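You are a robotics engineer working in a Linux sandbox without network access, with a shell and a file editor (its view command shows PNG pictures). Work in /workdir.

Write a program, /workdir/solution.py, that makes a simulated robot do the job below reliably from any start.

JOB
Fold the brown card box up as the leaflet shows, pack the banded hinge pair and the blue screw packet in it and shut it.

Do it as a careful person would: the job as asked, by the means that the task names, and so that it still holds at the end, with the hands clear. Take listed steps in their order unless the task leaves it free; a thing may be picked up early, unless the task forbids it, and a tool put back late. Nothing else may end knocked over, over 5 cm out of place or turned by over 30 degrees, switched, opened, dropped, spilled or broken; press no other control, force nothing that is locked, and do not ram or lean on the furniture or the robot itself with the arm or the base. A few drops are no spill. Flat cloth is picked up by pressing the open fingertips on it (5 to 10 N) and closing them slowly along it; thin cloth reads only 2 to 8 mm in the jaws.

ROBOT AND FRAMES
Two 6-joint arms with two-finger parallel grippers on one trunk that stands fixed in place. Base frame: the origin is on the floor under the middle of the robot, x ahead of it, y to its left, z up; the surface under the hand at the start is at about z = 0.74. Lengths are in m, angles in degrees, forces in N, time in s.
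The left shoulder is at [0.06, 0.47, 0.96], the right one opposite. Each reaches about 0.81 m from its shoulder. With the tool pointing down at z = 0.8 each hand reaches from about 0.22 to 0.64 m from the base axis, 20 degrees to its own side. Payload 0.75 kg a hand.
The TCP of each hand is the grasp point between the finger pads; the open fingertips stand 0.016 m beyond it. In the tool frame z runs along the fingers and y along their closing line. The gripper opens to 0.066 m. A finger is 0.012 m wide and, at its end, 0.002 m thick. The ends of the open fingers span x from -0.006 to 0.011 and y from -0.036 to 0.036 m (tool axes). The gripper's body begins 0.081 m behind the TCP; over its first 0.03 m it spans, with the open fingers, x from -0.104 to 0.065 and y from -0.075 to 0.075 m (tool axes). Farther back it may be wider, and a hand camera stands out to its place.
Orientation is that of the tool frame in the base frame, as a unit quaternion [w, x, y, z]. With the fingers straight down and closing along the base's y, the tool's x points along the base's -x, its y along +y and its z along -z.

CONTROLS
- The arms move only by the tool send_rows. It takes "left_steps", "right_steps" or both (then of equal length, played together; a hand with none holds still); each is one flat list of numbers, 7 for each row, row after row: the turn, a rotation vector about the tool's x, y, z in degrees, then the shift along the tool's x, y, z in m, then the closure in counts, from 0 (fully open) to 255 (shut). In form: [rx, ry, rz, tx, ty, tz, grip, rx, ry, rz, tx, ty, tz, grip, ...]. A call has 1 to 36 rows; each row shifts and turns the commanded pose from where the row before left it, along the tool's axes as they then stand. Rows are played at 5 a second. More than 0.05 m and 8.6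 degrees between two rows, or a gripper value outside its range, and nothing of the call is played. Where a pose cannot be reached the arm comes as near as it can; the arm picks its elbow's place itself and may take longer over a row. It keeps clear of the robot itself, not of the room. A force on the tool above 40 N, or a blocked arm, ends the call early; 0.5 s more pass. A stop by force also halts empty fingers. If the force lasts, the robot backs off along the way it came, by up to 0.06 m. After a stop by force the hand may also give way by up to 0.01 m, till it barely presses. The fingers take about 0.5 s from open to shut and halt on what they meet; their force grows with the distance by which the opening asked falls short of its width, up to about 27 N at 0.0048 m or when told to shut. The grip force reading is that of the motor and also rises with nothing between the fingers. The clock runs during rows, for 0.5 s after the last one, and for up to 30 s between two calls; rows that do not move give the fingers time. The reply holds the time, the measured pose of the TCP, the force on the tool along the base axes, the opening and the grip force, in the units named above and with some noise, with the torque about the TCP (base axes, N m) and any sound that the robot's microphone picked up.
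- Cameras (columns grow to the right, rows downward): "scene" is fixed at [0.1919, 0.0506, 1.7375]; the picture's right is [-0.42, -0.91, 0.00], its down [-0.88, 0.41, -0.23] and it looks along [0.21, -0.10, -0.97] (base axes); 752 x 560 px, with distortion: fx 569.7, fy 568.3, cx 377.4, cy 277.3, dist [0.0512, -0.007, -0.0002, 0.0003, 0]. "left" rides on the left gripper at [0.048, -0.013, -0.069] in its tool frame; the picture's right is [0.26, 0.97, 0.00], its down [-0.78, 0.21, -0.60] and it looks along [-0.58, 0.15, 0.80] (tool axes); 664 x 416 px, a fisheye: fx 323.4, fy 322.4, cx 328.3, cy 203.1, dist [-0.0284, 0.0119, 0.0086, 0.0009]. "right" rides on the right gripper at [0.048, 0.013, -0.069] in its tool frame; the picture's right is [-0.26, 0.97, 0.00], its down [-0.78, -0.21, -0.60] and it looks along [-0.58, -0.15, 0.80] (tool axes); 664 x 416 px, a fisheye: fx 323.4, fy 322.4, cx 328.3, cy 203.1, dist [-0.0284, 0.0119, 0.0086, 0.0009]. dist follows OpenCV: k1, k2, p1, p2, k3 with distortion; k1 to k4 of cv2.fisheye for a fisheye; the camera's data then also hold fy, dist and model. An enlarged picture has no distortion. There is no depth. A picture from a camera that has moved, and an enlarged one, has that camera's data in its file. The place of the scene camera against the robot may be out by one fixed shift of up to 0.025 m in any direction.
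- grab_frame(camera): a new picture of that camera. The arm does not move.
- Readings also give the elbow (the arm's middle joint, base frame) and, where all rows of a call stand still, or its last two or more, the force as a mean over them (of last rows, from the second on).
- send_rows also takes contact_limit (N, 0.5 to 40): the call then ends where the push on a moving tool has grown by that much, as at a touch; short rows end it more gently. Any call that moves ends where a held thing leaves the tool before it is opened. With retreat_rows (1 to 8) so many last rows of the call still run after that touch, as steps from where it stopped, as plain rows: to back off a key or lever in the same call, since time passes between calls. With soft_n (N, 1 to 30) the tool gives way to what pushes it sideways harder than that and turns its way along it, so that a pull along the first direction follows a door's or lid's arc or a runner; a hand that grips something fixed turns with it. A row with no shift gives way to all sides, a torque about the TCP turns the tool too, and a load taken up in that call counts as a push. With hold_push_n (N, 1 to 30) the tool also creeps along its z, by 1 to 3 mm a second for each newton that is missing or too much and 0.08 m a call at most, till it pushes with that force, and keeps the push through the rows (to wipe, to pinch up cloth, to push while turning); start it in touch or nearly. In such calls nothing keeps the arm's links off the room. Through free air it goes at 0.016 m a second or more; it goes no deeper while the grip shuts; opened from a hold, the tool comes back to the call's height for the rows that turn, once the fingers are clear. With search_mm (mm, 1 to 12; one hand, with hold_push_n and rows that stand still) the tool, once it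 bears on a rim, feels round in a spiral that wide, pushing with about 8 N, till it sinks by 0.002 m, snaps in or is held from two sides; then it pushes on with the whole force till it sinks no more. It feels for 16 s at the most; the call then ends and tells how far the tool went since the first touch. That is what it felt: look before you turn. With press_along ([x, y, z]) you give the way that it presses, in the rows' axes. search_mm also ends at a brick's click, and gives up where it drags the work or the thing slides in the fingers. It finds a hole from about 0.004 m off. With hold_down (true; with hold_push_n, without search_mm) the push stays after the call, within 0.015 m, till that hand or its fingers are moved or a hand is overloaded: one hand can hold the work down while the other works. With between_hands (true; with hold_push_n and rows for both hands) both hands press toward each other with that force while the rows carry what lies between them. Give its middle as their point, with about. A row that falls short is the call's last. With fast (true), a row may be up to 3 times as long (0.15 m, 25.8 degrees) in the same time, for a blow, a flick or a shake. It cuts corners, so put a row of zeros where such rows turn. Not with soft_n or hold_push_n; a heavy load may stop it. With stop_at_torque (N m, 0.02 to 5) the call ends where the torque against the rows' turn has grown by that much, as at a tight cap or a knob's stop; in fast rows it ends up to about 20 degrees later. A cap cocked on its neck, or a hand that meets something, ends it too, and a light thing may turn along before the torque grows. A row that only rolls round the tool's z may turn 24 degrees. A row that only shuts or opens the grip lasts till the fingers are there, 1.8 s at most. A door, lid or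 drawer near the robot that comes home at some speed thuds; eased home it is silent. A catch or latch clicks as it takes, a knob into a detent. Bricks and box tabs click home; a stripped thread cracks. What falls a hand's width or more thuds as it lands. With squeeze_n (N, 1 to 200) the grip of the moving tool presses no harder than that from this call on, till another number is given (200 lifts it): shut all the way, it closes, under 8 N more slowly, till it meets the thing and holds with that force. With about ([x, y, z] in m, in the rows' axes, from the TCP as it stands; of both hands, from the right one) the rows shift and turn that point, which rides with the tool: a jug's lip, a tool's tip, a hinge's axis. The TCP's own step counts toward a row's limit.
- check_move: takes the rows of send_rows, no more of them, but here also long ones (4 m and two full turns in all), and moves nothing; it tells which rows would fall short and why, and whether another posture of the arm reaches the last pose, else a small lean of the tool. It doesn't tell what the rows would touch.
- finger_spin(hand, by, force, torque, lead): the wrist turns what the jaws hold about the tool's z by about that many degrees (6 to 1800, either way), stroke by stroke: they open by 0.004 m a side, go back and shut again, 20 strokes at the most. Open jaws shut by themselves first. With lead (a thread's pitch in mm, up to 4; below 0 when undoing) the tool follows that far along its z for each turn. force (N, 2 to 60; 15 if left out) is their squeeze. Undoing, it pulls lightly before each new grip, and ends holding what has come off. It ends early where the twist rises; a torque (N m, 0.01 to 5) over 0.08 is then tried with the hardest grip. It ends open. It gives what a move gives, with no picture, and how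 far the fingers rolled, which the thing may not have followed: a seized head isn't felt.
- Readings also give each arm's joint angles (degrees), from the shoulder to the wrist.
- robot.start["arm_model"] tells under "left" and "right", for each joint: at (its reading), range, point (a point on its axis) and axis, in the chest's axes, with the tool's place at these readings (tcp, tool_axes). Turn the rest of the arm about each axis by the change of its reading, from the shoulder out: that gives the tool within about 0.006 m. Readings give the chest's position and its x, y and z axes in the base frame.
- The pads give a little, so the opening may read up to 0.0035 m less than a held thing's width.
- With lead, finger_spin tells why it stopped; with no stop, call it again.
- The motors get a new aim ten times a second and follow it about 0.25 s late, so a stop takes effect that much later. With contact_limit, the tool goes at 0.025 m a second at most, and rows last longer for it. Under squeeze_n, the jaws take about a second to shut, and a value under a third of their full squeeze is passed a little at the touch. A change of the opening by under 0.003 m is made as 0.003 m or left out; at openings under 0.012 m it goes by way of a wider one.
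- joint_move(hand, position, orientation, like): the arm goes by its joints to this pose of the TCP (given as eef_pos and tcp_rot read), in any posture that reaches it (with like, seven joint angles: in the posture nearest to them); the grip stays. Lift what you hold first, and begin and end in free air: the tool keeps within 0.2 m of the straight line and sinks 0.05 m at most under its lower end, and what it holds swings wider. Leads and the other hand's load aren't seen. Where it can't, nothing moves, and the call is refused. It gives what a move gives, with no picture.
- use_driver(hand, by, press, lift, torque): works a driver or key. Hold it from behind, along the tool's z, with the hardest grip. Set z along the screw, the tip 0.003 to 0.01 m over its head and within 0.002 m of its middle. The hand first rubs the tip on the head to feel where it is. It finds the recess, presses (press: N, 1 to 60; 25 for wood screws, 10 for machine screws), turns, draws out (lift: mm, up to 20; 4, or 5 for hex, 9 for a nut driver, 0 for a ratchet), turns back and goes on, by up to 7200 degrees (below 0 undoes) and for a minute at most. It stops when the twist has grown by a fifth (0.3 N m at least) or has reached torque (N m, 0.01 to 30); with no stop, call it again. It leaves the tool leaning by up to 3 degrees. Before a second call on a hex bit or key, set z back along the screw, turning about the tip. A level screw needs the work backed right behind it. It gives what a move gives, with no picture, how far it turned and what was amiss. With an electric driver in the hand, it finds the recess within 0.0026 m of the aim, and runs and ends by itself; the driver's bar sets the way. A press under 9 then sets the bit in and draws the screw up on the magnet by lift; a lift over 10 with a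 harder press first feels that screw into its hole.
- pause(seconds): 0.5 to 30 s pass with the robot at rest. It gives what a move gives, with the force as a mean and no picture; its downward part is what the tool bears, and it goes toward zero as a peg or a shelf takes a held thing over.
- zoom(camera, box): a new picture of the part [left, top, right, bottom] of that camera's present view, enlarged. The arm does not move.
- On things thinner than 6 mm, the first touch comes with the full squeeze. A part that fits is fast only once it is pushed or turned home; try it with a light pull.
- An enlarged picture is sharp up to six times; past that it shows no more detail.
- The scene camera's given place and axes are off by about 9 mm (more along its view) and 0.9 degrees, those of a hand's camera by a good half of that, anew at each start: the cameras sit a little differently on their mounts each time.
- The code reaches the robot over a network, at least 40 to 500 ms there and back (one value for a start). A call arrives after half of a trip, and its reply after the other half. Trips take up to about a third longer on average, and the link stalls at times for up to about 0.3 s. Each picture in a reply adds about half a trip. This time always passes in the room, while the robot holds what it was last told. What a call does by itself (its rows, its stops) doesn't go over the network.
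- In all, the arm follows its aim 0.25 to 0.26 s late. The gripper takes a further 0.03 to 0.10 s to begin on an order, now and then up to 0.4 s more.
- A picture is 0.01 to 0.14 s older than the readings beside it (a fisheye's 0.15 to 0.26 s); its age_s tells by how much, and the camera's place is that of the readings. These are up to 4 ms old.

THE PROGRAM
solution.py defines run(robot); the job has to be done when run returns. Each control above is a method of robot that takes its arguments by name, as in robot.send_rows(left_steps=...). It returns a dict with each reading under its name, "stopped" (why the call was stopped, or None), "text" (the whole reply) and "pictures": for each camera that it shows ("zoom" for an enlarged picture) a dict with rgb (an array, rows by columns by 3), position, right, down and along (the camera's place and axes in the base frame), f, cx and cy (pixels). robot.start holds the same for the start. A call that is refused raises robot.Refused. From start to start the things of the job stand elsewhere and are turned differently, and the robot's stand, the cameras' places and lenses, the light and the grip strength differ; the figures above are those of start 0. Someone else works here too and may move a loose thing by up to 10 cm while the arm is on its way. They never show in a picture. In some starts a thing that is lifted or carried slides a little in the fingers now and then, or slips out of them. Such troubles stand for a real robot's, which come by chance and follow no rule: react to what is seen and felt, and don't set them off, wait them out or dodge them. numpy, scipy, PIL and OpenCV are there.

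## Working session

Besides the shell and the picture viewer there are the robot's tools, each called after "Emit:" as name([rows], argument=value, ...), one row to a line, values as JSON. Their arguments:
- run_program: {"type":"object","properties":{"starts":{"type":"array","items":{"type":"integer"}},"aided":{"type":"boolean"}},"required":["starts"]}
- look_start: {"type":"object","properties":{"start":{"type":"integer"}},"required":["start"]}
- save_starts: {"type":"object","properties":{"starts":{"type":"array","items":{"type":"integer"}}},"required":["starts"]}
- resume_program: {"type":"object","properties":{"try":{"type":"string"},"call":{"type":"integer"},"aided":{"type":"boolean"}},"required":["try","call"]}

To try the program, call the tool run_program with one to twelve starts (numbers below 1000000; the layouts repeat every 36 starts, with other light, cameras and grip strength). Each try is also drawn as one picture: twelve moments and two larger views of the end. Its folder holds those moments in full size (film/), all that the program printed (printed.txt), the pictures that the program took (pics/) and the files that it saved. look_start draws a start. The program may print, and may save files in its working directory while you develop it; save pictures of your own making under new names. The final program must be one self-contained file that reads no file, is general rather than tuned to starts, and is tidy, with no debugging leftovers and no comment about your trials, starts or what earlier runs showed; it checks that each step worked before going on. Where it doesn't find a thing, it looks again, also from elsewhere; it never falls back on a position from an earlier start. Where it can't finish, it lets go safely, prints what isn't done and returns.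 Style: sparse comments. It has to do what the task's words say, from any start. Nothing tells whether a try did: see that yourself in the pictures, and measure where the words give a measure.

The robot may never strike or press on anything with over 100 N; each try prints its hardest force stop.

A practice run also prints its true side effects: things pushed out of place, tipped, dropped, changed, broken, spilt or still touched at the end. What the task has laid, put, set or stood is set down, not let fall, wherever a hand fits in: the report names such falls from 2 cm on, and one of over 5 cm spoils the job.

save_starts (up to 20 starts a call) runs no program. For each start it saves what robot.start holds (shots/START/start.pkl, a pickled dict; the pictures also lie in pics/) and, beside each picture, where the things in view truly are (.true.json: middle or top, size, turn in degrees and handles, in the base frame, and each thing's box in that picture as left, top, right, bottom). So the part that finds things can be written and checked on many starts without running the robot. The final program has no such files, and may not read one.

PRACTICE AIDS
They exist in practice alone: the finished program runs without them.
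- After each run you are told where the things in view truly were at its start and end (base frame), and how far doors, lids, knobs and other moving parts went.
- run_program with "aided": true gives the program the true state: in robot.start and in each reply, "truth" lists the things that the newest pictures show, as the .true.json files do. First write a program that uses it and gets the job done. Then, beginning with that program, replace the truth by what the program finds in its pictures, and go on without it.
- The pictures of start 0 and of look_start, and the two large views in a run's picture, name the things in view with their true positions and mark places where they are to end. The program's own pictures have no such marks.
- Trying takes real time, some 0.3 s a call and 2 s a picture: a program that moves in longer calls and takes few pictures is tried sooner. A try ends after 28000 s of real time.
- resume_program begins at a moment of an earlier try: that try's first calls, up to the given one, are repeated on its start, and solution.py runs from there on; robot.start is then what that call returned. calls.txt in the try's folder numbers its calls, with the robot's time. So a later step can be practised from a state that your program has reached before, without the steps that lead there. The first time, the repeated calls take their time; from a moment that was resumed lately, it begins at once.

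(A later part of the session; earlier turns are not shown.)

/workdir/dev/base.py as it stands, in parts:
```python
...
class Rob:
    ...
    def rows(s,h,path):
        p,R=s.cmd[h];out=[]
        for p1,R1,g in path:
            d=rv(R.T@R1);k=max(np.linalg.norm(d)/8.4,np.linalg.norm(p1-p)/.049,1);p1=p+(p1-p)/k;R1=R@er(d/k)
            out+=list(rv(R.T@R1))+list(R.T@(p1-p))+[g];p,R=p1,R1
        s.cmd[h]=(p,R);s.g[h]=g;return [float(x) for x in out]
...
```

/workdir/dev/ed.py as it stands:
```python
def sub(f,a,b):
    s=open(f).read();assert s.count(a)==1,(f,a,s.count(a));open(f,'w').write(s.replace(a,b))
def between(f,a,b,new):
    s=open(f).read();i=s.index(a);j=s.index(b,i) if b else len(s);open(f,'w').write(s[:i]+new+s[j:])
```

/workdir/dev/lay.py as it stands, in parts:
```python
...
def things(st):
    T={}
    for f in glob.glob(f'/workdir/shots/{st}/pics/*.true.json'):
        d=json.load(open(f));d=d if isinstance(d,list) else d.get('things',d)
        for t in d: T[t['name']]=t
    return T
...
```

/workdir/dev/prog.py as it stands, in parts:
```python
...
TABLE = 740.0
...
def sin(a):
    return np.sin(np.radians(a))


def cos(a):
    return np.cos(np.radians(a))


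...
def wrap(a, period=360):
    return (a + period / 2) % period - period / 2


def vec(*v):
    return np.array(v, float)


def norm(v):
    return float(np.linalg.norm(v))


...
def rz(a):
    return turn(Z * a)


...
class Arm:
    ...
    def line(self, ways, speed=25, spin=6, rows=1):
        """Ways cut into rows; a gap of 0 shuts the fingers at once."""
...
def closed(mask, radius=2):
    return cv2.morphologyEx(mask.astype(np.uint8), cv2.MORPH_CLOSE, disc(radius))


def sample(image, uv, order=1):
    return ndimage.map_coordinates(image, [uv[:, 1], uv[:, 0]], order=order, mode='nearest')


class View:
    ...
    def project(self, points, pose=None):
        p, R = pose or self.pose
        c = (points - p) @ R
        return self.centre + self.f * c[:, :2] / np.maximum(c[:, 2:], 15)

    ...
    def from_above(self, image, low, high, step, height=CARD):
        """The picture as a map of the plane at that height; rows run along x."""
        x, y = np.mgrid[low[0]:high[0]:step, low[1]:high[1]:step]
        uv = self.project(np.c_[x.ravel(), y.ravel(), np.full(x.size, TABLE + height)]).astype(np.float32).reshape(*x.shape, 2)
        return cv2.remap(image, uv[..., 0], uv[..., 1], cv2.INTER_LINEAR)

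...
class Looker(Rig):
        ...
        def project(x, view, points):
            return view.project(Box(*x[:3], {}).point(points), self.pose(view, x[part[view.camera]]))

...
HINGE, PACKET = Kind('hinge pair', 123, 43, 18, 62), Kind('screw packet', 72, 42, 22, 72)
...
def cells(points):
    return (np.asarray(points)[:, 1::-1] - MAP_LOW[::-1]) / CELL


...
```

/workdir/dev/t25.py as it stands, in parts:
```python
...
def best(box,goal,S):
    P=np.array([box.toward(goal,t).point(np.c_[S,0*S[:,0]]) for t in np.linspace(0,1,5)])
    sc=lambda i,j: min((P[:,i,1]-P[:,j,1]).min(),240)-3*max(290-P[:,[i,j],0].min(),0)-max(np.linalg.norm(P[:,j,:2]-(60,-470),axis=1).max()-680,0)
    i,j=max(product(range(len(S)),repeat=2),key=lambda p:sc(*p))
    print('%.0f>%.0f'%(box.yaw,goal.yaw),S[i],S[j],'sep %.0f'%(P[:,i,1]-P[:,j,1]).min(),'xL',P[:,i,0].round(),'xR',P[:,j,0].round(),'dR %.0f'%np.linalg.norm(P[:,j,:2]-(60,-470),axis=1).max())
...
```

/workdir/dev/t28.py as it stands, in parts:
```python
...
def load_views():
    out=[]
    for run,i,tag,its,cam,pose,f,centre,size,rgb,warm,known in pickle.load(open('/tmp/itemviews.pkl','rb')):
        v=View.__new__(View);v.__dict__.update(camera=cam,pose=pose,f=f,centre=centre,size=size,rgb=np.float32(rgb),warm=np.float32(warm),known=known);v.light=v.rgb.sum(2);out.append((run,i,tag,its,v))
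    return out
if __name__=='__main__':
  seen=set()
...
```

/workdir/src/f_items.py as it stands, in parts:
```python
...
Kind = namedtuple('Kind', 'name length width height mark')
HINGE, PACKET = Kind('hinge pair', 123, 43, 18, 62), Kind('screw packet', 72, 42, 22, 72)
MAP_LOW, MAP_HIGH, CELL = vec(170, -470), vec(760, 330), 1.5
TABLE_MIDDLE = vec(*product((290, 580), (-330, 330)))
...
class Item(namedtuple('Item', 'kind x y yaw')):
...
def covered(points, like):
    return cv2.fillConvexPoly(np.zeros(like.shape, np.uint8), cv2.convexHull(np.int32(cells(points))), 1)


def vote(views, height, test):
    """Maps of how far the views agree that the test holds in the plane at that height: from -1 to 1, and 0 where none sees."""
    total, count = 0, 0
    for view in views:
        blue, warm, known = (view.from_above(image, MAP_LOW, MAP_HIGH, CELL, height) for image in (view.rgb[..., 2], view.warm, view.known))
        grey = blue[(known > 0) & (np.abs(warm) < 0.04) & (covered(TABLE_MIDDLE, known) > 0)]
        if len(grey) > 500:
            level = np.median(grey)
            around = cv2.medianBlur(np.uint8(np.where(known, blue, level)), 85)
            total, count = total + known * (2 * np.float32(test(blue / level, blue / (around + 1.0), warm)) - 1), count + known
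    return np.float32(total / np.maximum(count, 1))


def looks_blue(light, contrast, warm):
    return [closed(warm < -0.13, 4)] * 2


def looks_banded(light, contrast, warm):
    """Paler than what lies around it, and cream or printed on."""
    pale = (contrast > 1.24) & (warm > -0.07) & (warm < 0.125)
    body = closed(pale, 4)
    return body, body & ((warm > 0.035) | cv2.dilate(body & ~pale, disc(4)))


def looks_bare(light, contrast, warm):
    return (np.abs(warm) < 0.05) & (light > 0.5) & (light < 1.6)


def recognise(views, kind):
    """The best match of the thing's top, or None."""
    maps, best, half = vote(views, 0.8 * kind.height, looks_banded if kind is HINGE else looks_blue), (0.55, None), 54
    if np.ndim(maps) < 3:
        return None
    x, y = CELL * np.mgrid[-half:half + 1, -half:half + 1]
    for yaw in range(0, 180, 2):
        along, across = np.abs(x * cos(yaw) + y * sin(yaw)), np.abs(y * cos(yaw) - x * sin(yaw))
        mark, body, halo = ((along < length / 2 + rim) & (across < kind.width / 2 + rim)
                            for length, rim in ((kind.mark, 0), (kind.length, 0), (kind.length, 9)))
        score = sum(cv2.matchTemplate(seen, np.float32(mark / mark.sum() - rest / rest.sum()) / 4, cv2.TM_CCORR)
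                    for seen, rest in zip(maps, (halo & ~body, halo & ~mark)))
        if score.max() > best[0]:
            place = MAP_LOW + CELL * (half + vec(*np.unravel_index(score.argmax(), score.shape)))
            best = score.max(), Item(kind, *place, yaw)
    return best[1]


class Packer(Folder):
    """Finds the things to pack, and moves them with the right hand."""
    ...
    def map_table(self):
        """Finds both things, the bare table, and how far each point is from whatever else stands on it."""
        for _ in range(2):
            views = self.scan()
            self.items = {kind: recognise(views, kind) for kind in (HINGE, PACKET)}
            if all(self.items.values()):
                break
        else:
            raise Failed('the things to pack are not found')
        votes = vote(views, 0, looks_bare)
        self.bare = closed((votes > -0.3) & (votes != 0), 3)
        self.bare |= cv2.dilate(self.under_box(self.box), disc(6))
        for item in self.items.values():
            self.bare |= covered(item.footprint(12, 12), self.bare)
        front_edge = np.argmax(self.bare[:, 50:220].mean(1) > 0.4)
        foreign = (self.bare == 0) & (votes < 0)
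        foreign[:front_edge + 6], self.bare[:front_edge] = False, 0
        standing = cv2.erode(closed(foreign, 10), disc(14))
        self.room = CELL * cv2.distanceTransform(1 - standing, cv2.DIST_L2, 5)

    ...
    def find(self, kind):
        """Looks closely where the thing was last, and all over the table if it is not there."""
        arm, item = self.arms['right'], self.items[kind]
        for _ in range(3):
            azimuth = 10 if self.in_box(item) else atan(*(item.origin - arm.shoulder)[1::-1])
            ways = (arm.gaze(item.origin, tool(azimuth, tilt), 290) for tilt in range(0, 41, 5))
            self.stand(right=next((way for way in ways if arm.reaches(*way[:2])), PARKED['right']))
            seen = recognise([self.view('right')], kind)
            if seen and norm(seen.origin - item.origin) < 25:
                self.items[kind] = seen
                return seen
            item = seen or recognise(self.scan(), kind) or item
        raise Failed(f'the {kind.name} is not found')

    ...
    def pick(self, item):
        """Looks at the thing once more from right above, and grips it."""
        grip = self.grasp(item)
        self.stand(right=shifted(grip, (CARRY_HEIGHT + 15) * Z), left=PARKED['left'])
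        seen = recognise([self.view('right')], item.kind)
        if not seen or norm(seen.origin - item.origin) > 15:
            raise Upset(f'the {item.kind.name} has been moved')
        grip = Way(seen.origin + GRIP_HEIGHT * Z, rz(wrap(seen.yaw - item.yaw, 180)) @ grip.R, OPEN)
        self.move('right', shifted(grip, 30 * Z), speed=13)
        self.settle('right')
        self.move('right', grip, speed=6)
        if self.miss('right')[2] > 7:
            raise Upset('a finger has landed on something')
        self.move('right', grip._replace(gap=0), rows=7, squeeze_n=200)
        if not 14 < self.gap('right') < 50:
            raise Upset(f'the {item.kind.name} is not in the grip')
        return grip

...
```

View /tmp/a.png

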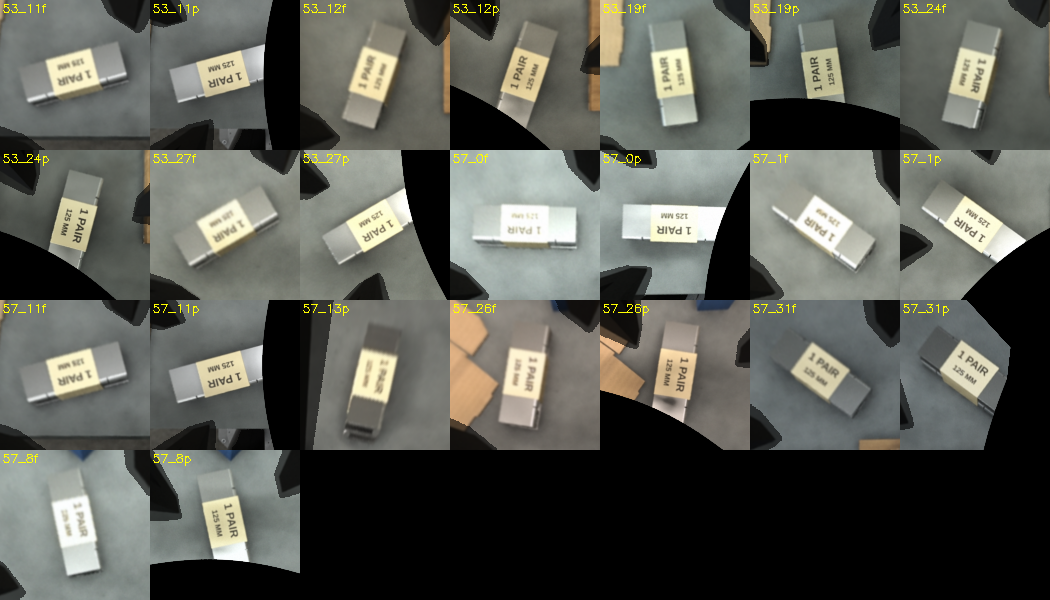

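```bash
cd /workdir/dev; cat > t30.py <<'E'
from t28 import *
import prog,time
def groups(V):
    G={}
    for run,i,tag,its,v in V:
        G.setdefault((run,tag,i if tag!='scan' else tuple(np.round(its['h'],-1))),(its,[]))[1].append(v)
    return G
def evaluate(G,rec,kinds='h',show=4):
    for k in kinds:
        kind=HINGE if k=='h' else PACKET;E=[]
        for (run,tag,i),(its,vs) in G.items():
            if k not in its: continue
            x,y,yaw,z=its[k]
            if abs(z-749)>6: continue
            P=vec(x,y,TABLE+14)+vec(*product(np.linspace(-31,31,7),np.linspace(-20,20,5),[0]))@rz(yaw).T
            vis=max(sample(np.pad(v.known,1),v.project(P)+1,0).mean() for v in vs)
            it=rec(vs,kind);sc=getattr(rec,'score',0)
            e=None if it is None else np.r_[(it.origin-vec(x,y,TABLE))@rz(yaw)[:,:2],wrap(it.yaw-yaw,180)]
            if vis>.9: E.append((np.nan,)*4 if e is None else (*e,sc))
            if (e is None and vis>.9) or (e is not None and np.abs(e).max()>show): print(k,run[1:].replace('_start','_'),tag,i if tag!='scan' else len(vs),'vis%.1f'%vis,None if e is None else e.round(0),'%.2f'%sc)
        E=np.array(E);print(k,len(E),'missed',np.isnan(E[:,0]).sum(),'rms',np.sqrt(np.nanmean(E[:,:3]**2,0)).round(1),'scores',np.sort(E[:,3])[:8].round(2))
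if __name__=='__main__':
    G=groups(load_views());t=time.time();evaluate(G,recognise,'h',6);print(time.time()-t,len(G))
E
python t30.py
```

```text
h 53_11 scan 6 vis1.0 [ -2.  -3. -89.] 0.00
h 53_11 find 58 vis1.0 [-3.  1. 89.] 0.00
h 53_11 pick 60 vis1.0 [ -2.  -1. -89.] 0.00
h 53_11 find 72 vis1.0 [  3.  -2. -89.] 0.00
h 53_12 scan 6 vis1.0 [  2.   1. -90.] 0.00
h 53_12 find 596 vis1.0 [  1.   2. -90.] 0.00
h 53_12 pick 598 vis1.0 [ -1.   3. -90.] 0.00
h 53_12 find 611 vis1.0 [  2.   2. -90.] 0.00
h 53_12 pick 613 vis1.0 [ -1.   1. -90.] 0.00
h 53_12 find 629 vis1.0 [  1.  -3. -88.] 0.00
h 53_12 find 666 vis0.9 [  2.   4. -88.] 0.00
h 53_12 find 684 vis0.9 [  2.  -1. -88.] 0.00
h 53_19 scan 6 vis1.0 [  4.   0. -90.] 0.00
h 53_19 find 61 vis1.0 [  2.   0. -90.] 0.00
h 53_19 pick 63 vis1.0 [  2.   0. -90.] 0.00
h 53_19 find 75 vis1.0 [  2.   2. -90.] 0.00
h 53_19 find 657 vis1.0 [  2.   0. -90.] 0.00
h 53_19 pick 659 vis1.0 [  2. -12. -90.] 0.00
h 53_19 find 675 vis1.0 [  2.  -3. -89.] 0.00
h 53_19 find 694 vis0.9 [ 7. -1. 89.] 0.00
h 53_19 find 712 vis1.0 [  3.  -2. -88.] 0.00
h 53_24 scan 6 vis1.0 [ -3.  -1. -90.] 0.00
h 53_24 find 659 vis1.0 [ -3.  -1. -90.] 0.00
h 53_24 pick 661 vis1.0 [ -1.   4. -90.] 0.00
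h 53_24 find 677 vis1.0 [ -1.   3. -90.] 0.00
h 53_24 find 696 vis0.3 [436. 240.  22.] 0.00
h 53_24 find 714 vis0.9 [ 0.  1. 89.] 0.00
h 53_27 scan 6 vis1.0 [-2. -0. 88.] 0.00
h 53_27 find 57 vis1.0 [  2.   3. -90.] 0.00
h 53_27 pick 59 vis1.0 [  1.  -4. -88.] 0.00
h 53_27 find 71 vis1.0 [  0.   3. -89.] 0.00
h 53_27 find 716 vis1.0 [  0.   2. -89.] 0.00
h 53_27 pick 718 vis1.0 [-3. -3. 89.] 0.00
h 53_27 find 734 vis1.0 [ -1.   0. -90.] 0.00
h 53_27 find 758 vis0.9 [  0.   2. -90.] 0.00
h 53_3 scan 6 vis1.0 [  3.   0. -90.] 0.00
h 53_5 scan 6 vis1.0 [  1.   1. -90.] 0.00
h 53_8 scan 6 vis1.0 [-1.  1. 88.] 0.00
h 57_0 scan 6 vis1.0 [ -3.  -2. -90.] 0.00
h 57_0 find 583 vis1.0 [ -0.   3. -90.] 0.00
h 57_0 pick 585 vis1.0 [ -2.  -3. -90.] 0.00
h 57_0 find 601 vis1.0 [ -1.  -2. -87.] 0.00
h 57_0 pick 609 vis1.0 None 0.00
h 57_0 find 625 vis0.9 [ -2.   2. -89.] 0.00
h 57_1 scan 6 vis1.0 [ -2.   2. -88.] 0.00
h 57_1 find 588 vis1.0 [  2.  -1. -90.] 0.00
h 57_1 pick 590 vis1.0 [  2.  -3. -90.] 0.00
h 57_1 find 602 vis1.0 [  2.   4. -89.] 0.00
h 57_1 find 604 vis1.0 [ 1. -0. 89.] 0.00
h 57_1 pick 606 vis1.0 [  2.  -3. -89.] 0.00
h 57_1 find 622 vis1.0 [  1. -15. -88.] 0.00
h 57_11 scan 6 vis1.0 [ -3.  -2. -89.] 0.00
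h 57_11 find 58 vis1.0 [ -4.   2. -89.] 0.00
h 57_11 pick 60 vis1.0 [ -1.  -2. -89.] 0.00
h 57_11 find 68 vis1.0 [ -4.  -4. -90.] 0.00
h 57_11 find 70 vis1.0 [ -4.   0. -90.] 0.00
h 57_11 find 72 vis1.0 [ -4.   0. -90.] 0.00
h 57_11 find 82 vis1.0 [ -3.   1. -90.] 0.00
h 57_11 find 94 vis1.0 [ -4.   1. -89.] 0.00
h 57_13 scan 6 vis1.0 [ -2.  -3. -90.] 0.00
h 57_13 pick 57 vis1.0 [-0. -4. 88.] 0.00
h 57_13 find 567 vis1.0 [ -0.  -4. -90.] 0.00
h 57_13 find 581 vis1.0 [ -0.  -3. -90.] 0.00
h 57_13 find 609 vis1.0 [-1. -4. 89.] 0.00
h 57_13 pick 611 vis1.0 [-0. -9. 89.] 0.00
h 57_13 find 627 vis1.0 [  1.  -4. -89.] 0.00
h 57_13 find 633 vis1.0 [ 5. -2. 89.] 0.00
h 57_13 pick 635 vis0.9 [  3.   5. -89.] 0.00
h 57_13 find 651 vis0.9 [  1.  -3. -89.] 0.00
h 57_26 scan 6 vis1.0 [ -2.   2. -88.] 0.00
h 57_26 find 58 vis1.0 [ -0.  -2. -90.] 0.00
h 57_26 pick 60 vis1.0 [  8.  10. -62.] 0.00
h 57_26 find 92 vis1.0 [  1.  -0. -88.] 0.00
h 57_26 find 724 vis1.0 [ -0.  -0. -88.] 0.00
h 57_26 pick 726 vis1.0 None 0.00
h 57_26 find 746 vis1.0 [ -0.  -0. -88.] 0.00
h 57_26 pick 770 vis1.0 None 0.00
h 57_31 scan 6 vis1.0 [ 1.  7. 89.] 0.00
h 57_31 find 58 vis1.0 [ 0.  8. 89.] 0.00
h 57_31 find 68 vis1.0 [ -1.   8. -90.] 0.00
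h 57_31 find 70 vis1.0 [ -0.   7. -90.] 0.00
h 57_31 find 72 vis0.2 [-78. 235.  66.] 0.00
h 57_31 pick 74 vis1.0 [  1.  10. -90.] 0.00
h 57_31 find 86 vis0.4 [133. -51.  44.] 0.00
h 57_31 find 98 vis0.5 [-82. 245. -26.] 0.00
h 57_31 scan 6 vis1.0 [  1.   7. -90.] 0.00
h 57_31 find 112 vis1.0 [  0.   6. -90.] 0.00
h 57_31 find 114 vis1.0 [  0.   6. -90.] 0.00
h 57_31 find 124 vis0.6 [ -0.   4. -90.] 0.00
h 57_31 find 126 vis1.0 [ -0.   6. -90.] 0.00
h 57_31 find 648 vis1.0 [ -0.   4. -90.] 0.00
h 57_31 find 666 vis1.0 [ -0.   4. -90.] 0.00
h 57_31 find 675 vis1.0 [ -0.   4. -90.] 0.00
h 57_5 scan 6 vis1.0 [  0.   1. -90.] 0.00
h 57_8 scan 6 vis1.0 [ -2.   0. -90.] 0.00
h 57_8 find 641 vis1.0 [  1.  -3. -90.] 0.00
h 57_8 pick 643 vis1.0 None 0.00
h 57_8 find 652 vis1.0 [ -0.   0. -90.] 0.00
h 57_8 pick 654 vis1.0 None 0.00
h 57_8 find 663 vis1.0 [ -0.   0. -90.] 0.00
h 57_8 pick 676 vis1.0 None 0.00
h 90 missed 6 rms [ 2.3  4.2 89.1] scores [0. 0. 0. 0. 0. 0. 0. 0.]
44.53139567375183 121
```

```bash
cd /workdir/dev; sed -i "s/    G={}/    G={}\n    V=[(r,i,t,{k:(v[0],v[1],v[2]-90,v[3]) for k,v in its.items()},w) for r,i,t,its,w in V]/" t30.py; cat > t31.py <<'E'
from t30 import *
G=groups(load_views());rows=[]
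for (run,tag,i),(its,vs) in G.items():
    if tag=='scan' and run[2]=='2': continue
    x,y,yaw,z=its['h']
    for v in vs[:2]:
        P=lambda a,b,h:v.project(vec(x,y,TABLE+h)+vec(*product(a,b,[0]))@rz(yaw).T)
        def med(uv,q=50):
            ok=(sample(np.pad(v.known,1),uv+1,0)>0)
            if ok.mean()<.6: return None
            C=np.array([sample(v.rgb[...,c],uv[ok]) for c in range(3)]).T;C=C[np.argsort(C.sum(1))];return C[int(len(C)*q/100)-2:int(len(C)*q/100)+3].mean(0)+1
        band,text,table=med(P(np.linspace(-26,26,24),np.linspace(-15,15,15),17),75),med(P(np.linspace(-26,26,24),np.linspace(-15,15,15),17),8),med(P(np.linspace(-60,60,14),(-45,-38,38,45),0))
        if band is None or table is None: continue
        ends=[med(P(s*np.linspace(40,54,6),np.linspace(-12,12,6),16)) for s in(1,-1)]
        ch=lambda c:(np.log(c[1]/table[1]),np.log(c[0]/c[1]/(table[0]/table[1])),np.log(c[1]/c[2]/(table[1]/table[2])))
        card=v.rgb[(v.warm>.12)&(v.known>0)]
        rows.append(('band',*ch(band),band.max()));rows.append(('text',*ch(text),text.max()));rows+=[('end',*ch(e),e.max()) for e in ends if e is not None]
        if len(card)>2000: rows+=[('card',*ch(c+1),c.max()) for c in card[::len(card)//6]]
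im=np.full((500,1000,3),255,np.uint8);col={'band':(0,160,0),'text':(0,0,0),'end':(255,0,0),'card':(0,0,255)}
for o in(0,500):
    for t in np.arange(-1,1,.1): cv2.line(im,(o+int(100+t*600),0),(o+int(100+t*600),500),(225,225,225)) if -.15<t<.65 else 0
for t in np.arange(-.2,.6,.1): cv2.line(im,(0,int(400-t*600)),(500,int(400-t*600)),(225,225,225) if abs(t)>.01 else (0,0,0))
for t in np.arange(-1,1.1,.2): cv2.line(im,(500,int(250-t*220)),(1000,int(250-t*220)),(225,225,225) if abs(t)>.01 else (0,0,0))
for n,g,a,b,m in rows:
    cv2.circle(im,(int(100+b*600),int(400-a*600)),2,col[n],-1);cv2.circle(im,(int(600+b*600),int(250-g*220)),2,col[n],-1)
cv2.imwrite('/tmp/a.png',im)
E
python t31.py
```

```text
(no output)
```

View /tmp/a.png

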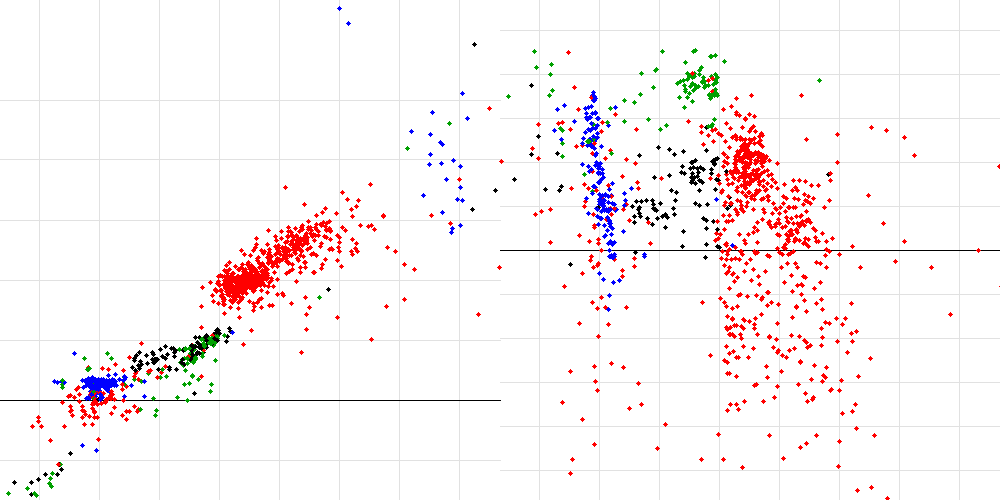

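```bash
cd /workdir; cat dev/ed.py dev/build.py; python - <<'E'
import sys;sys.path.insert(0,'dev')
s=open('src/f_items.py').read()
a=s.index('def vote(');b=s.index('def recognise(')
s=s[:a]+'''def vote(views, height, test):
    """Maps of how far the views agree that the test holds in the plane at that height: from -1 to 1, and 0 where none sees."""
    total, count = 0, 0
    for view in views:
        rgb, warm, known = (view.from_above(image, MAP_LOW, MAP_HIGH, CELL, height) for image in (view.rgb + 1, view.warm, view.known))
        grey = rgb[(known > 0) & (np.abs(warm) < 0.04) & (covered(TABLE_MIDDLE, known) > 0)]
        if len(grey) > 500:
            table = np.median(grey, 0)
            around = cv2.medianBlur(np.uint8(np.where(known, rgb[..., 1], table[1]) - 1), 85) + 1.0
            holds = test(*(rgb / table).transpose(2, 0, 1), rgb[..., 1] / around, warm)
            total, count = total + known * (2 * np.float32(holds) - 1), count + known
    return np.float32(total / np.maximum(count, 1))


def looks_blue(red, green, blue, contrast, warm):
    return [closed(warm < -0.13, 4)] * 2


def looks_banded(red, green, blue, contrast, warm):
    """Paler than what lies around it, and cream or printed on. Card is redder than that."""
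    plain = (red < 1.15 * green) & (blue < 1.12 * green)
    cream = plain & (green > 1.06 * blue) & (green > 0.9)
    pale = plain & (contrast > 1.2)
    body = closed(pale | cream, 4)
    return body, body & closed(cream | (body & ~pale), 5)


def looks_bare(red, green, blue, contrast, warm):
    return (np.abs(warm) < 0.05) & (blue > 0.5) & (blue < 1.6)


'''+s[b:]
s=s.replace("    return best[1]\n\n\nclass Packer","    recognise.score = best[0]\n    return best[1]\n\n\nclass Packer").replace("(0.55, None), 54","(0.4, None), 54")
open('src/f_items.py','w').write(s)
E
python dev/build.py; cd dev; python t30.py
```

```text
def sub(f,a,b):
    s=open(f).read();assert s.count(a)==1,(f,a,s.count(a));open(f,'w').write(s.replace(a,b))
def between(f,a,b,new):
    s=open(f).read();i=s.index(a);j=s.index(b,i) if b else len(s);open(f,'w').write(s[:i]+new+s[j:])
import glob
def source(): return '\n\n'.join(open(f).read() for f in sorted(glob.glob('/workdir/src/*.py')))
if __name__=='__main__':
    import sys
    open(sys.argv[1] if len(sys.argv)>1 else '/workdir/dev/prog.py','w').write(source())
h 53_19 find 694 vis0.9 [-4.  6. -1.] 0.59
h 53_24 find 683 vis0.0 [-340.  109.   54.] 0.44
h 53_24 find 696 vis0.4 [-340.  109.  -16.] 0.46
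h 53_27 find 73 vis0.0 [392. 205.  69.] 0.55
h 53_27 find 82 vis0.3 [355. 208.  67.] 0.58
h 53_27 find 84 vis0.2 [394. 202.  -5.] 0.57
h 53_27 pick 86 vis0.0 [394. 196.  -3.] 0.59
h 53_27 find 740 vis0.3 [ 102. -370.   86.] 0.42
h 53_27 pick 742 vis0.0 [ 266. -344.  -32.] 0.43
h 57_0 pick 609 vis1.0 None 0.40
h 57_1 scan 6 vis1.0 [-0.  8. 10.] 0.63
h 57_1 find 622 vis1.0 [-6.  1.  2.] 0.76
h 57_1 find 628 vis0.0 [362. -19.  52.] 0.55
h 57_1 find 637 vis0.0 [354. -20.  54.] 0.51
h 57_11 find 68 vis1.0 [ -7.  -2. -90.] 0.78
h 57_11 find 82 vis1.0 [-0.  3. -8.] 0.82
h 57_31 scan 6 vis1.0 [-7.  3. -1.] 0.85
h 57_31 find 58 vis1.0 [-6. -0. -1.] 0.89
h 57_31 find 68 vis1.0 [-7. -2.  0.] 0.91
h 57_31 find 70 vis1.0 [-7. -2.  0.] 0.89
h 57_31 find 72 vis0.1 [ 91. 215. -70.] 0.54
h 57_31 pick 74 vis1.0 [-10.  -3. -12.] 0.73
h 57_31 find 86 vis0.4 [-8.  1.  0.] 0.42
h 57_31 find 98 vis0.5 [-7. -6. -2.] 0.72
h 57_31 scan 6 vis1.0 [-7.  3.  0.] 0.85
h 57_31 find 112 vis1.0 [-8. -1.  0.] 0.89
h 57_31 find 114 vis1.0 [-7. -2. -2.] 0.89
h 57_31 find 124 vis0.7 [-7. -7. -2.] 0.77
h 57_31 find 126 vis1.0 [-6. -0.  0.] 0.89
h 94 missed 1 rms [3.4 2.1 9.7] scores [0.6 0.6 0.6 0.6 0.6 0.7 0.7 0.7]
49.659677028656006 121
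```

```bash
cd /workdir/dev; cat > t32.py <<'E'
from t30 import *
G=groups(load_views());rows=[]
for a in sys.argv[1:]:
    r,n=a.split(':');(its,vs),=[g for (run,tag,i),g in G.items() if run[1:].replace('_start','_')==r and (tag=='scan' and n=='s' or str(i)==n)][:1]
    it=recognise(vs,HINGE);x,y=it[1:3] if it else its['h'][:2];M=vote(vs,14,looks_banded)
    c=np.int32(cells([[x,y]])[0]);crop=lambda m:cv2.resize(cv2.getRectSubPix(np.float32(m),(110,110),(float(c[0]),float(c[1]))),(165,165))[::-1,::-1]
    v=vs[0];im=v.from_above(v.rgb,MAP_LOW,MAP_HIGH,CELL,14)
    rows.append(np.vstack([crop(im)[...,::-1]]+[np.dstack([crop(m*127+127)]*3) for m in M]))
cv2.imwrite('/tmp/a.png',np.uint8(np.hstack(rows)))
E
python t32.py 57_11:68 57_0:609 57_1:s 57_31:74 53_27:82 57_1:628 57_11:82
```

```text
(no output)
```

View /tmp/a.png

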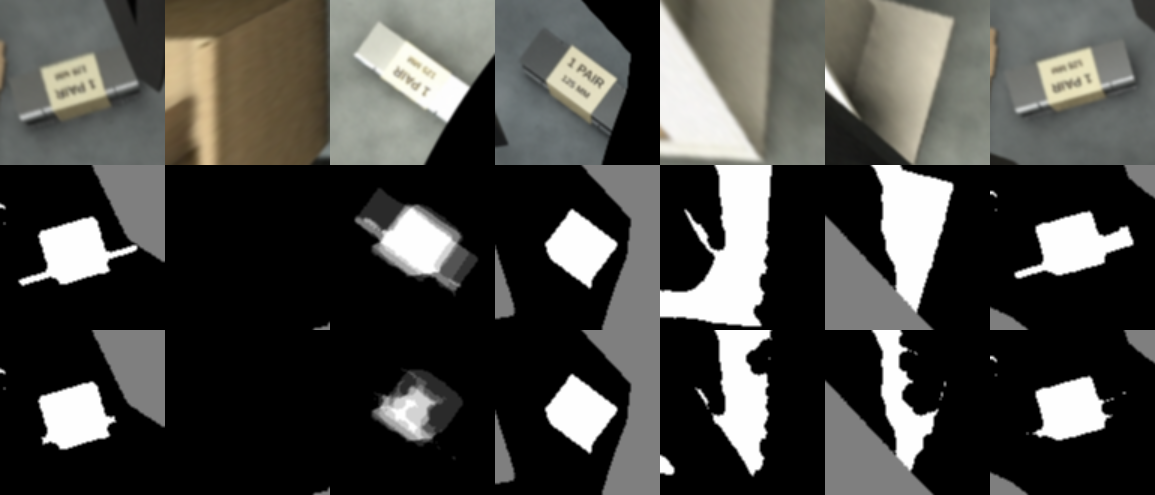

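```bash
cd /workdir; python - <<'E'
import sys;sys.path.insert(0,'dev')
from ed import *
f='src/f_items.py'
sub(f,"123, 43, 18, 62)","123, 43, 18, 56)")
between(f,'def vote(','def looks_blue','''def edge_directions(image):
    """The edges as complex numbers of twice their normal's angle, and of size 1 where they are clear."""
    slope = np.tensordot((1, 1j), np.gradient(np.log(image)), 1)
    return slope ** 2 / (np.abs(slope) ** 2 + 0.015 ** 2)


def vote(views, height, test):
    """Maps of the plane at that height: its edges, and how far the views agree on each test (-1 to 1, and 0 where none sees)."""
    total, count = 0, 0
    for view in views:
        rgb, warm, known = (view.from_above(image, MAP_LOW, MAP_HIGH, CELL, height) for image in (view.rgb + 1, view.warm, view.known))
        grey = rgb[(known > 0) & (np.abs(warm) < 0.04) & (covered(TABLE_MIDDLE, known) > 0)]
        if len(grey) > 500:
            table, green = np.median(grey, 0), np.maximum(rgb[..., 1], 1)
            around = cv2.medianBlur(np.uint8(np.where(known, green, table[1]) - 1), 85) + 1.0
            holds, edges = test(*(rgb / table).transpose(2, 0, 1), green / around, warm), edge_directions(green)
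            total, count = total + known * np.array([edges.real, edges.imag, *2 * np.float32(holds) - 1]), count + known
    return np.float32(total / np.maximum(count, 1))


''')
sub(f,"    return (np.abs(warm) < 0.05) & (blue > 0.5) & (blue < 1.6)","    return [(np.abs(warm) < 0.05) & (blue > 0.5) & (blue < 1.6)]")
sub(f,"votes = vote(views, 0, looks_bare)","votes = vote(views, 0, looks_bare)[-1]")
between(f,"        score = sum(cv2.matchTemplate","        if score.max()","""        rim = [np.exp(-(d / 2) ** 2 / 2) * span for d, span in (
            (across - kind.width / 2, along < kind.length / 2), (along - kind.length / 2, across < kind.width / 2),
            (along - kind.mark / 2, across < kind.width / 2))]
        edges = EW * (rim[1] + rim[2] - rim[0]) / sum(rim).sum()
        patterns = edges * cos(2 * yaw), edges * sin(2 * yaw), *((mark / mark.sum() - rest / rest.sum()) / 4 for rest in (halo & ~body, halo & ~mark))
        score = sum(cv2.matchTemplate(seen, np.float32(pattern), cv2.TM_CCORR) for seen, pattern in zip(maps, patterns))
""")
sub(f,"def recognise(","EW = 1\ndef recognise(")
sub(f,"(0.4, None)","(0.6, None)")
E
python dev/build.py; cd dev; sed -i "s/evaluate(G,recognise,'h',6)/evaluate(G,recognise,'hp',5)/" t30.py; python t30.py
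```

```text
h 53_19 find 694 vis0.9 [-1.  7. -1.] 0.94
h 53_24 find 696 vis0.4 [-340.  108.  -10.] 0.63
h 53_27 find 73 vis0.0 [394. 202.  -1.] 0.91
h 53_27 find 82 vis0.3 [338. 206.  -3.] 0.87
h 53_27 find 84 vis0.2 [394. 202.  -3.] 0.90
h 53_27 pick 86 vis0.0 [388. 198.  -3.] 0.92
h 53_27 find 740 vis0.3 [ 109. -372.  -88.] 0.69
h 57_0 pick 609 vis1.0 None 0.60
h 57_0 find 625 vis1.0 [ 5. -2.  1.] 1.38
h 57_1 find 628 vis0.0 [364. -27. -14.] 0.66
h 57_1 find 637 vis0.0 [364. -28. -14.] 0.64
h 57_13 find 633 vis1.0 [ 1.  5. -1.] 1.46
h 57_31 scan 6 vis1.0 [-7.  1.  1.] 1.48
h 57_31 find 58 vis1.0 [-6. -0. -1.] 1.51
h 57_31 find 68 vis1.0 [-8. -1.  0.] 1.52
h 57_31 find 70 vis1.0 [-7. -0.  0.] 1.50
h 57_31 find 72 vis0.1 [ 92. 212. -66.] 0.69
h 57_31 pick 74 vis1.0 [-9. -0.  2.] 1.23
h 57_31 find 86 vis0.4 [-6.  1.  4.] 0.72
h 57_31 find 98 vis0.5 [-7. -6. -2.] 1.11
h 57_31 scan 6 vis1.0 [-7.  1.  0.] 1.49
h 57_31 find 112 vis1.0 [-6.  0.  0.] 1.52
h 57_31 find 114 vis1.0 [-6.  0.  0.] 1.52
h 57_31 find 124 vis0.7 [-7. -7. -2.] 1.16
h 57_31 find 126 vis1.0 [-6. -0.  0.] 1.53
h 57_31 find 648 vis1.0 [-6. -0.  0.] 1.51
h 57_31 find 666 vis1.0 [-6. -0.  0.] 1.51
h 57_31 find 675 vis1.0 [-6. -0.  0.] 1.53
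h 94 missed 1 rms [3.2 1.8 0.8] scores [0.9 1.1 1.1 1.2 1.2 1.2 1.2 1.2]
p 53_11 pick 60 vis0.3 [ 2. 22. -1.] 0.69
p 53_11 find 72 vis0.7 [ 16.   8. -89.] 0.80
p 53_19 find 657 vis0.3 [-11.   1.   0.] 0.61
p 53_24 pick 661 vis1.0 [-6.  0.  0.] 1.15
p 53_27 pick 718 vis1.0 [-14.  43.  12.] 1.01
p 57_0 pick 585 vis0.4 [-27.  -6.  88.] 0.95
p 57_0 find 607 vis1.0 [-1. -9.  0.] 1.25
p 57_0 find 625 vis1.0 [-6. -1.  1.] 1.48
p 57_1 find 602 vis1.0 [-6.  2.  0.] 0.97
p 57_11 pick 60 vis0.2 [ 3. 24. -1.] 0.61
p 57_11 find 82 vis0.3 [18.  2. 89.] 0.67
p 57_11 find 94 vis0.3 [18.  4. 89.] 0.74
p 57_13 find 627 vis0.5 [-21.  10. -86.] 0.93
p 57_26 find 92 vis0.4 [-15.   2.  -2.] 0.68
p 57_26 find 746 vis0.3 [-17.   4.  -2.] 0.61
p 57_31 scan 6 vis1.0 [-3.  5.  2.] 1.43
p 57_31 find 72 vis1.0 [-3.  5.  0.] 1.20
p 57_31 pick 74 vis1.0 [-3.  5.  2.] 1.32
p 57_31 find 98 vis1.0 [-4.  8.  0.] 1.22
p 57_31 scan 6 vis1.0 [-4.  6.  0.] 1.33
p 57_31 find 124 vis1.0 [-4.  8.  0.] 1.21
p 57_31 find 648 vis1.0 [-4.  6.  0.] 1.20
p 81 missed 0 rms [3.4 5.6 1.7] scores [0.9 1.  1.  1.  1.  1.  1.  1. ]
193.50683212280273 121
```

```bash
cd /workdir; python - <<'E'
import sys;sys.path.insert(0,'dev')
from ed import *
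f='src/f_items.py'
between(f,"EW = 1\n","class Packer",'''def recognise(views, kind, expected=None):
    """The best match of the thing's colours and outline, or None. Where it is expected, a part in view will do."""
    maps, best, half = vote(views, 0.8 * kind.height, looks_banded if kind is HINGE else looks_blue), (0.98, None), 54
    if np.ndim(maps) < 3:
        return None
    x, y = CELL * np.mgrid[-half:half + 1, -half:half + 1]
    places = MAP_LOW + CELL * (half + np.indices(np.subtract(maps.shape[1:], 2 * half)).transpose(1, 2, 0))
    bonus = 0.25 * (np.linalg.norm(places - expected[1:3], axis=2) < 25) if expected else 0
    for yaw in range(0, 180, 2):
        along, across = np.abs(x * cos(yaw) + y * sin(yaw)), np.abs(y * cos(yaw) - x * sin(yaw))
        mark, body, halo = ((along < length / 2 + rim) & (across < kind.width / 2 + rim)
                            for length, rim in ((kind.mark, 0), (kind.length, 0), (kind.length, 9)))
        sides = np.exp(-(across - kind.width / 2) ** 2 / 8) * (along < kind.length / 2)
        ends = sum(np.exp(-(along - length / 2) ** 2 / 8) for length in (kind.length, kind.mark)) * (across < kind.width / 2)
        edges = (ends - sides) / np.sum(ends + sides)
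        patterns = edges * cos(2 * yaw), edges * sin(2 * yaw), *((mark / mark.sum() - a / a.sum()) / 4 for a in (halo & ~body, halo & ~mark))
        score = bonus + sum(cv2.matchTemplate(seen, np.float32(pattern), cv2.TM_CCORR) for seen, pattern in zip(maps, patterns))
        if score.max() > best[0]:
            best = score.max(), Item(kind, *places.reshape(-1, 2)[score.argmax()], yaw)
    return best[1]


''')
sub(f,"seen = recognise([self.view('right')], kind)\n","seen = recognise([self.view('right')], kind, item)\n")
sub(f,"""        seen = recognise([self.view('right')], item.kind)
        if not seen or norm(""","""        seen = recognise([self.view('right')], item.kind, item) or item
        if norm(""")
E
python dev/build.py; cat dev/lay.py; python dev/lay.py
```

```text
import sys;sys.path.insert(0,'/workdir/dev')
from boxm import *
import glob
def things(st):
    T={}
    for f in glob.glob(f'/workdir/shots/{st}/pics/*.true.json'):
        d=json.load(open(f));d=d if isinstance(d,list) else d.get('things',d)
        for t in d: T[t['name']]=t
    return T
if __name__=='__main__':
  ims=[]
  for st in range(36):
    T=things(st);S=pickle.load(open(f'/workdir/shots/{st}/start.pkl','rb'))
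    im=np.full((260,380,3),255,np.uint8);f=lambda P:np.array([[ (0.65-p[1])*330,(0.85-p[0])*330] for p in P]).astype(np.int32)
    bc,bR,yaw=true_box(list(T.values()))
    for n,p in PAN.items(): cv2.polylines(im,[f([bc+bR@[x/1000,y/1000,0] for x,y in p[3]])],True,(30,90,160),1)
    for n,t in T.items():
        if n.startswith('brown') or 'size' not in t or 'centre' not in t: continue
        R=rz(t['yaw']);s=np.array(t['size'])/2;c=np.array(t['centre'])
        col={'banded hinge pair':(0,150,0),'blue screw packet':(255,0,0),'leaflet':(0,0,255)}.get(n,(120,120,120))
        cv2.polylines(im,[f([c+R@(s*[a,b,0]) for a,b in((1,1),(1,-1),(-1,-1),(-1,1))])],True,col,1)
    r=T.get('steel rod')
    if r and r['centre'][1]>-.5: x,y,_=r['centre'];cv2.polylines(im,[f([(x-.21,-.6),(x-.21,y+.73),(.9,y+.73)])],False,(0,0,0),1)
    for h in SG: cv2.circle(im,tuple(f([S[h+'_eef_pos']])[0]),3,(255,0,255),-1)
    cv2.drawMarker(im,tuple(f([(0.38,0.0)])[0]),(0,0,0),0,8)
    cv2.putText(im,f'{st} {bc[0]:.2f} {bc[1]:.2f} {yaw:.0f}',(3,14),0,.45,(0,0,0),1);cv2.rectangle(im,(0,0),(379,259),(200,200,200));ims.append(im)
  cv2.imwrite('/tmp/a.png',np.vstack([np.hstack(ims[i:i+5]+[ims[0]*0]*(5-len(ims[i:i+5]))) for i in range(0,36,5)]))
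```

```bash
cd /workdir/dev; cat > t33.py <<'E'
from lay import things
import numpy as np
for st in range(36):
    T=things(st);o=[]
    for n in('banded hinge pair','blue screw packet'):
        t=T.get(n)
        if not t: o.append('-');continue
        c=np.array(t['centre'])*1000;v=c[:2]-(60,-470);az=np.degrees(np.arctan2(v[1],v[0]))
        o.append('%4.0f %4.0f yaw%4.0f d%3.0f%s rel%4.0f'%(c[0],c[1],(t['yaw']+90)%180-90,np.hypot(*v),'*' if np.hypot(*v)>588 else ' ',(t['yaw']-az+90)%180-90))
    r=T.get('steel rod');print(st,*o,sep=' | ',end=' ');print('rod',np.round(np.array(r['centre'])*1000),np.round(np.array(r['size'])*1000)) if r and r['centre'][1]>-.5 else print()
E
python t33.py
```

```text
0 |  337 -206 yaw  88 d383  rel  44 |  570 -271 yaw -58 d547  rel -79 rod [ 437. -368.  809.] [  8.   8. 118.]
1 |  424 -186 yaw  54 d462  rel  16 |  598 -180 yaw  56 d611* rel  28 rod [ 387. -318.  809.] [  8.   8. 118.]
2 |  320 -122 yaw  89 d434  rel  36 |  493 -133 yaw -73 d549  rel  69 rod [ 387. -268.  809.] [  8.   8. 118.]
3 |  392 -164 yaw  62 d452  rel  19 |  638 -119 yaw  41 d676* rel  10 rod [ 437. -318.  809.] [  8.   8. 118.]
4 |  414 -262 yaw   3 d411  rel -27 |  551 -263 yaw -60 d533  rel -83 rod [ 387. -368.  809.] [  8.   8. 118.]
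5 |  381 -181 yaw -20 d432  rel -62 |  592 -145 yaw -12 d623* rel -43 rod [ 437. -318.  809.] [  8.   8. 118.]
6 |  351 -124 yaw -56 d452  rel  74 |  513 -167 yaw -28 d545  rel -62 rod [ 387. -268.  809.] [  8.   8. 118.]
7 |  349  -47 yaw  18 d512  rel -38 |  628 -122 yaw  10 d666* rel -21 
8 |  394 -216 yaw  12 d420  rel -25 |  519 -212 yaw  47 d527  rel  18 rod [ 387. -368.  809.] [  8.   8. 118.]
9 |  435 -114 yaw -27 d517  rel -71 |  628  -76 yaw -33 d691* rel -68 
10 |  355 -170 yaw  12 d421  rel -33 |  566 -101 yaw  85 d626* rel  49 rod [ 387. -268.  809.] [  8.   8. 118.]
11 |  369  -30 yaw -75 d538  rel  50 |  584  -62 yaw -89 d664* rel  53 rod [ 487. -168.  809.] [  8.   8. 118.]
12 |  390 -151 yaw -18 d459  rel -62 |  606   37 yaw  87 d745* rel  44 rod [ 437. -268.  809.] [  8.   8. 118.]
13 |  533 -100 yaw -12 d601* rel -50 |  326  -44 yaw -24 d502  rel -82 rod [ 437. -268.  809.] [  8.   8. 118.]
14 |  419 -179 yaw -77 d462  rel  64 |  572 -223 yaw  31 d568  rel   5 
15 |  344    3 yaw  23 d552  rel -36 |  561  -28 yaw  42 d668* rel   1 
16 |  310 -248 yaw -41 d334  rel -83 |  527 -177 yaw  -4 d551  rel -36 rod [ 387. -368.  809.] [  8.   8. 118.]
17 |  386  -88 yaw  73 d502  rel  23 |  526  -80 yaw  53 d608* rel  13 rod [ 437. -218.  809.] [  8.   8. 118.]
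18 |  330 -173 yaw  67 d401  rel  19 |  520 -214 yaw  32 d526  rel   3 rod [ 437. -318.  809.] [  8.   8. 118.]
19 |  430  -19 yaw   8 d583  rel -43 |  555 -139 yaw   4 d595* rel -30 
20 |  339 -197 yaw  58 d390  rel  14 |  616 -124 yaw   0 d655* rel -32 rod [ 437. -318.  809.] [  8.   8. 118.]
21 |  395 -208 yaw  56 d425  rel  18 |  574 -100 yaw  62 d633* rel  26 rod [ 387. -368.  809.] [  8.   8. 118.]
22 |  302 -236 yaw -50 d337  rel  86 |  636 -220 yaw  28 d628* rel   5 rod [ 387. -368.  809.] [  8.   8. 118.]
23 |  350 -189 yaw -33 d404  rel -77 |  552 -152 yaw  17 d586  rel -16 rod [ 337. -318.  809.] [  8.   8. 118.]
24 |  318 -144 yaw -14 d416  rel -66 |  586 -177 yaw -10 d602* rel -39 rod [ 387. -268.  809.] [  8.   8. 118.]
25 |  326 -119 yaw -51 d440  rel  76 |  490  -56 yaw -35 d597* rel -79 rod [ 337. -268.  809.] [  8.   8. 118.]
26 |  373  -64 yaw -10 d513  rel -62 |  497 -116 yaw   2 d562  rel -37 rod [ 437. -218.  809.] [  8.   8. 118.]
27 |  354  -14 yaw -60 d543  rel  63 |  511  -75 yaw  29 d600* rel -12 rod [ 387. -168.  809.] [  8.   8. 118.]
28 |  418 -193 yaw  56 d453  rel  18 |  531 -117 yaw  57 d589* rel  20 rod [ 437. -318.  809.] [  8.   8. 118.]
29 |  362  -92 yaw -84 d484  rel  45 |  490 -106 yaw  77 d563  rel  37 rod [ 437. -218.  809.] [  8.   8. 118.]
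30 |  335 -250 yaw  30 d352  rel  -9 |  554 -116 yaw -45 d608* rel -81 rod [ 437. -368.  809.] [  8.   8. 118.]
31 |  512  -91 yaw  53 d590* rel  13 |  379  -63 yaw -82 d517  rel  46 
32 |  372  -84 yaw -11 d496  rel -62 |  604 -105 yaw -24 d655* rel -58 rod [ 437. -218.  809.] [  8.   8. 118.]
33 |  374 -119 yaw -15 d471  rel -63 |  618 -204 yaw -18 d618* rel -43 
34 |  422  -87 yaw  45 d527  rel  -2 |  591 -163 yaw -65 d613* rel  85 
35 |  328  -39 yaw  76 d508  rel  18 |  548  -44 yaw -80 d648* rel  59 
```

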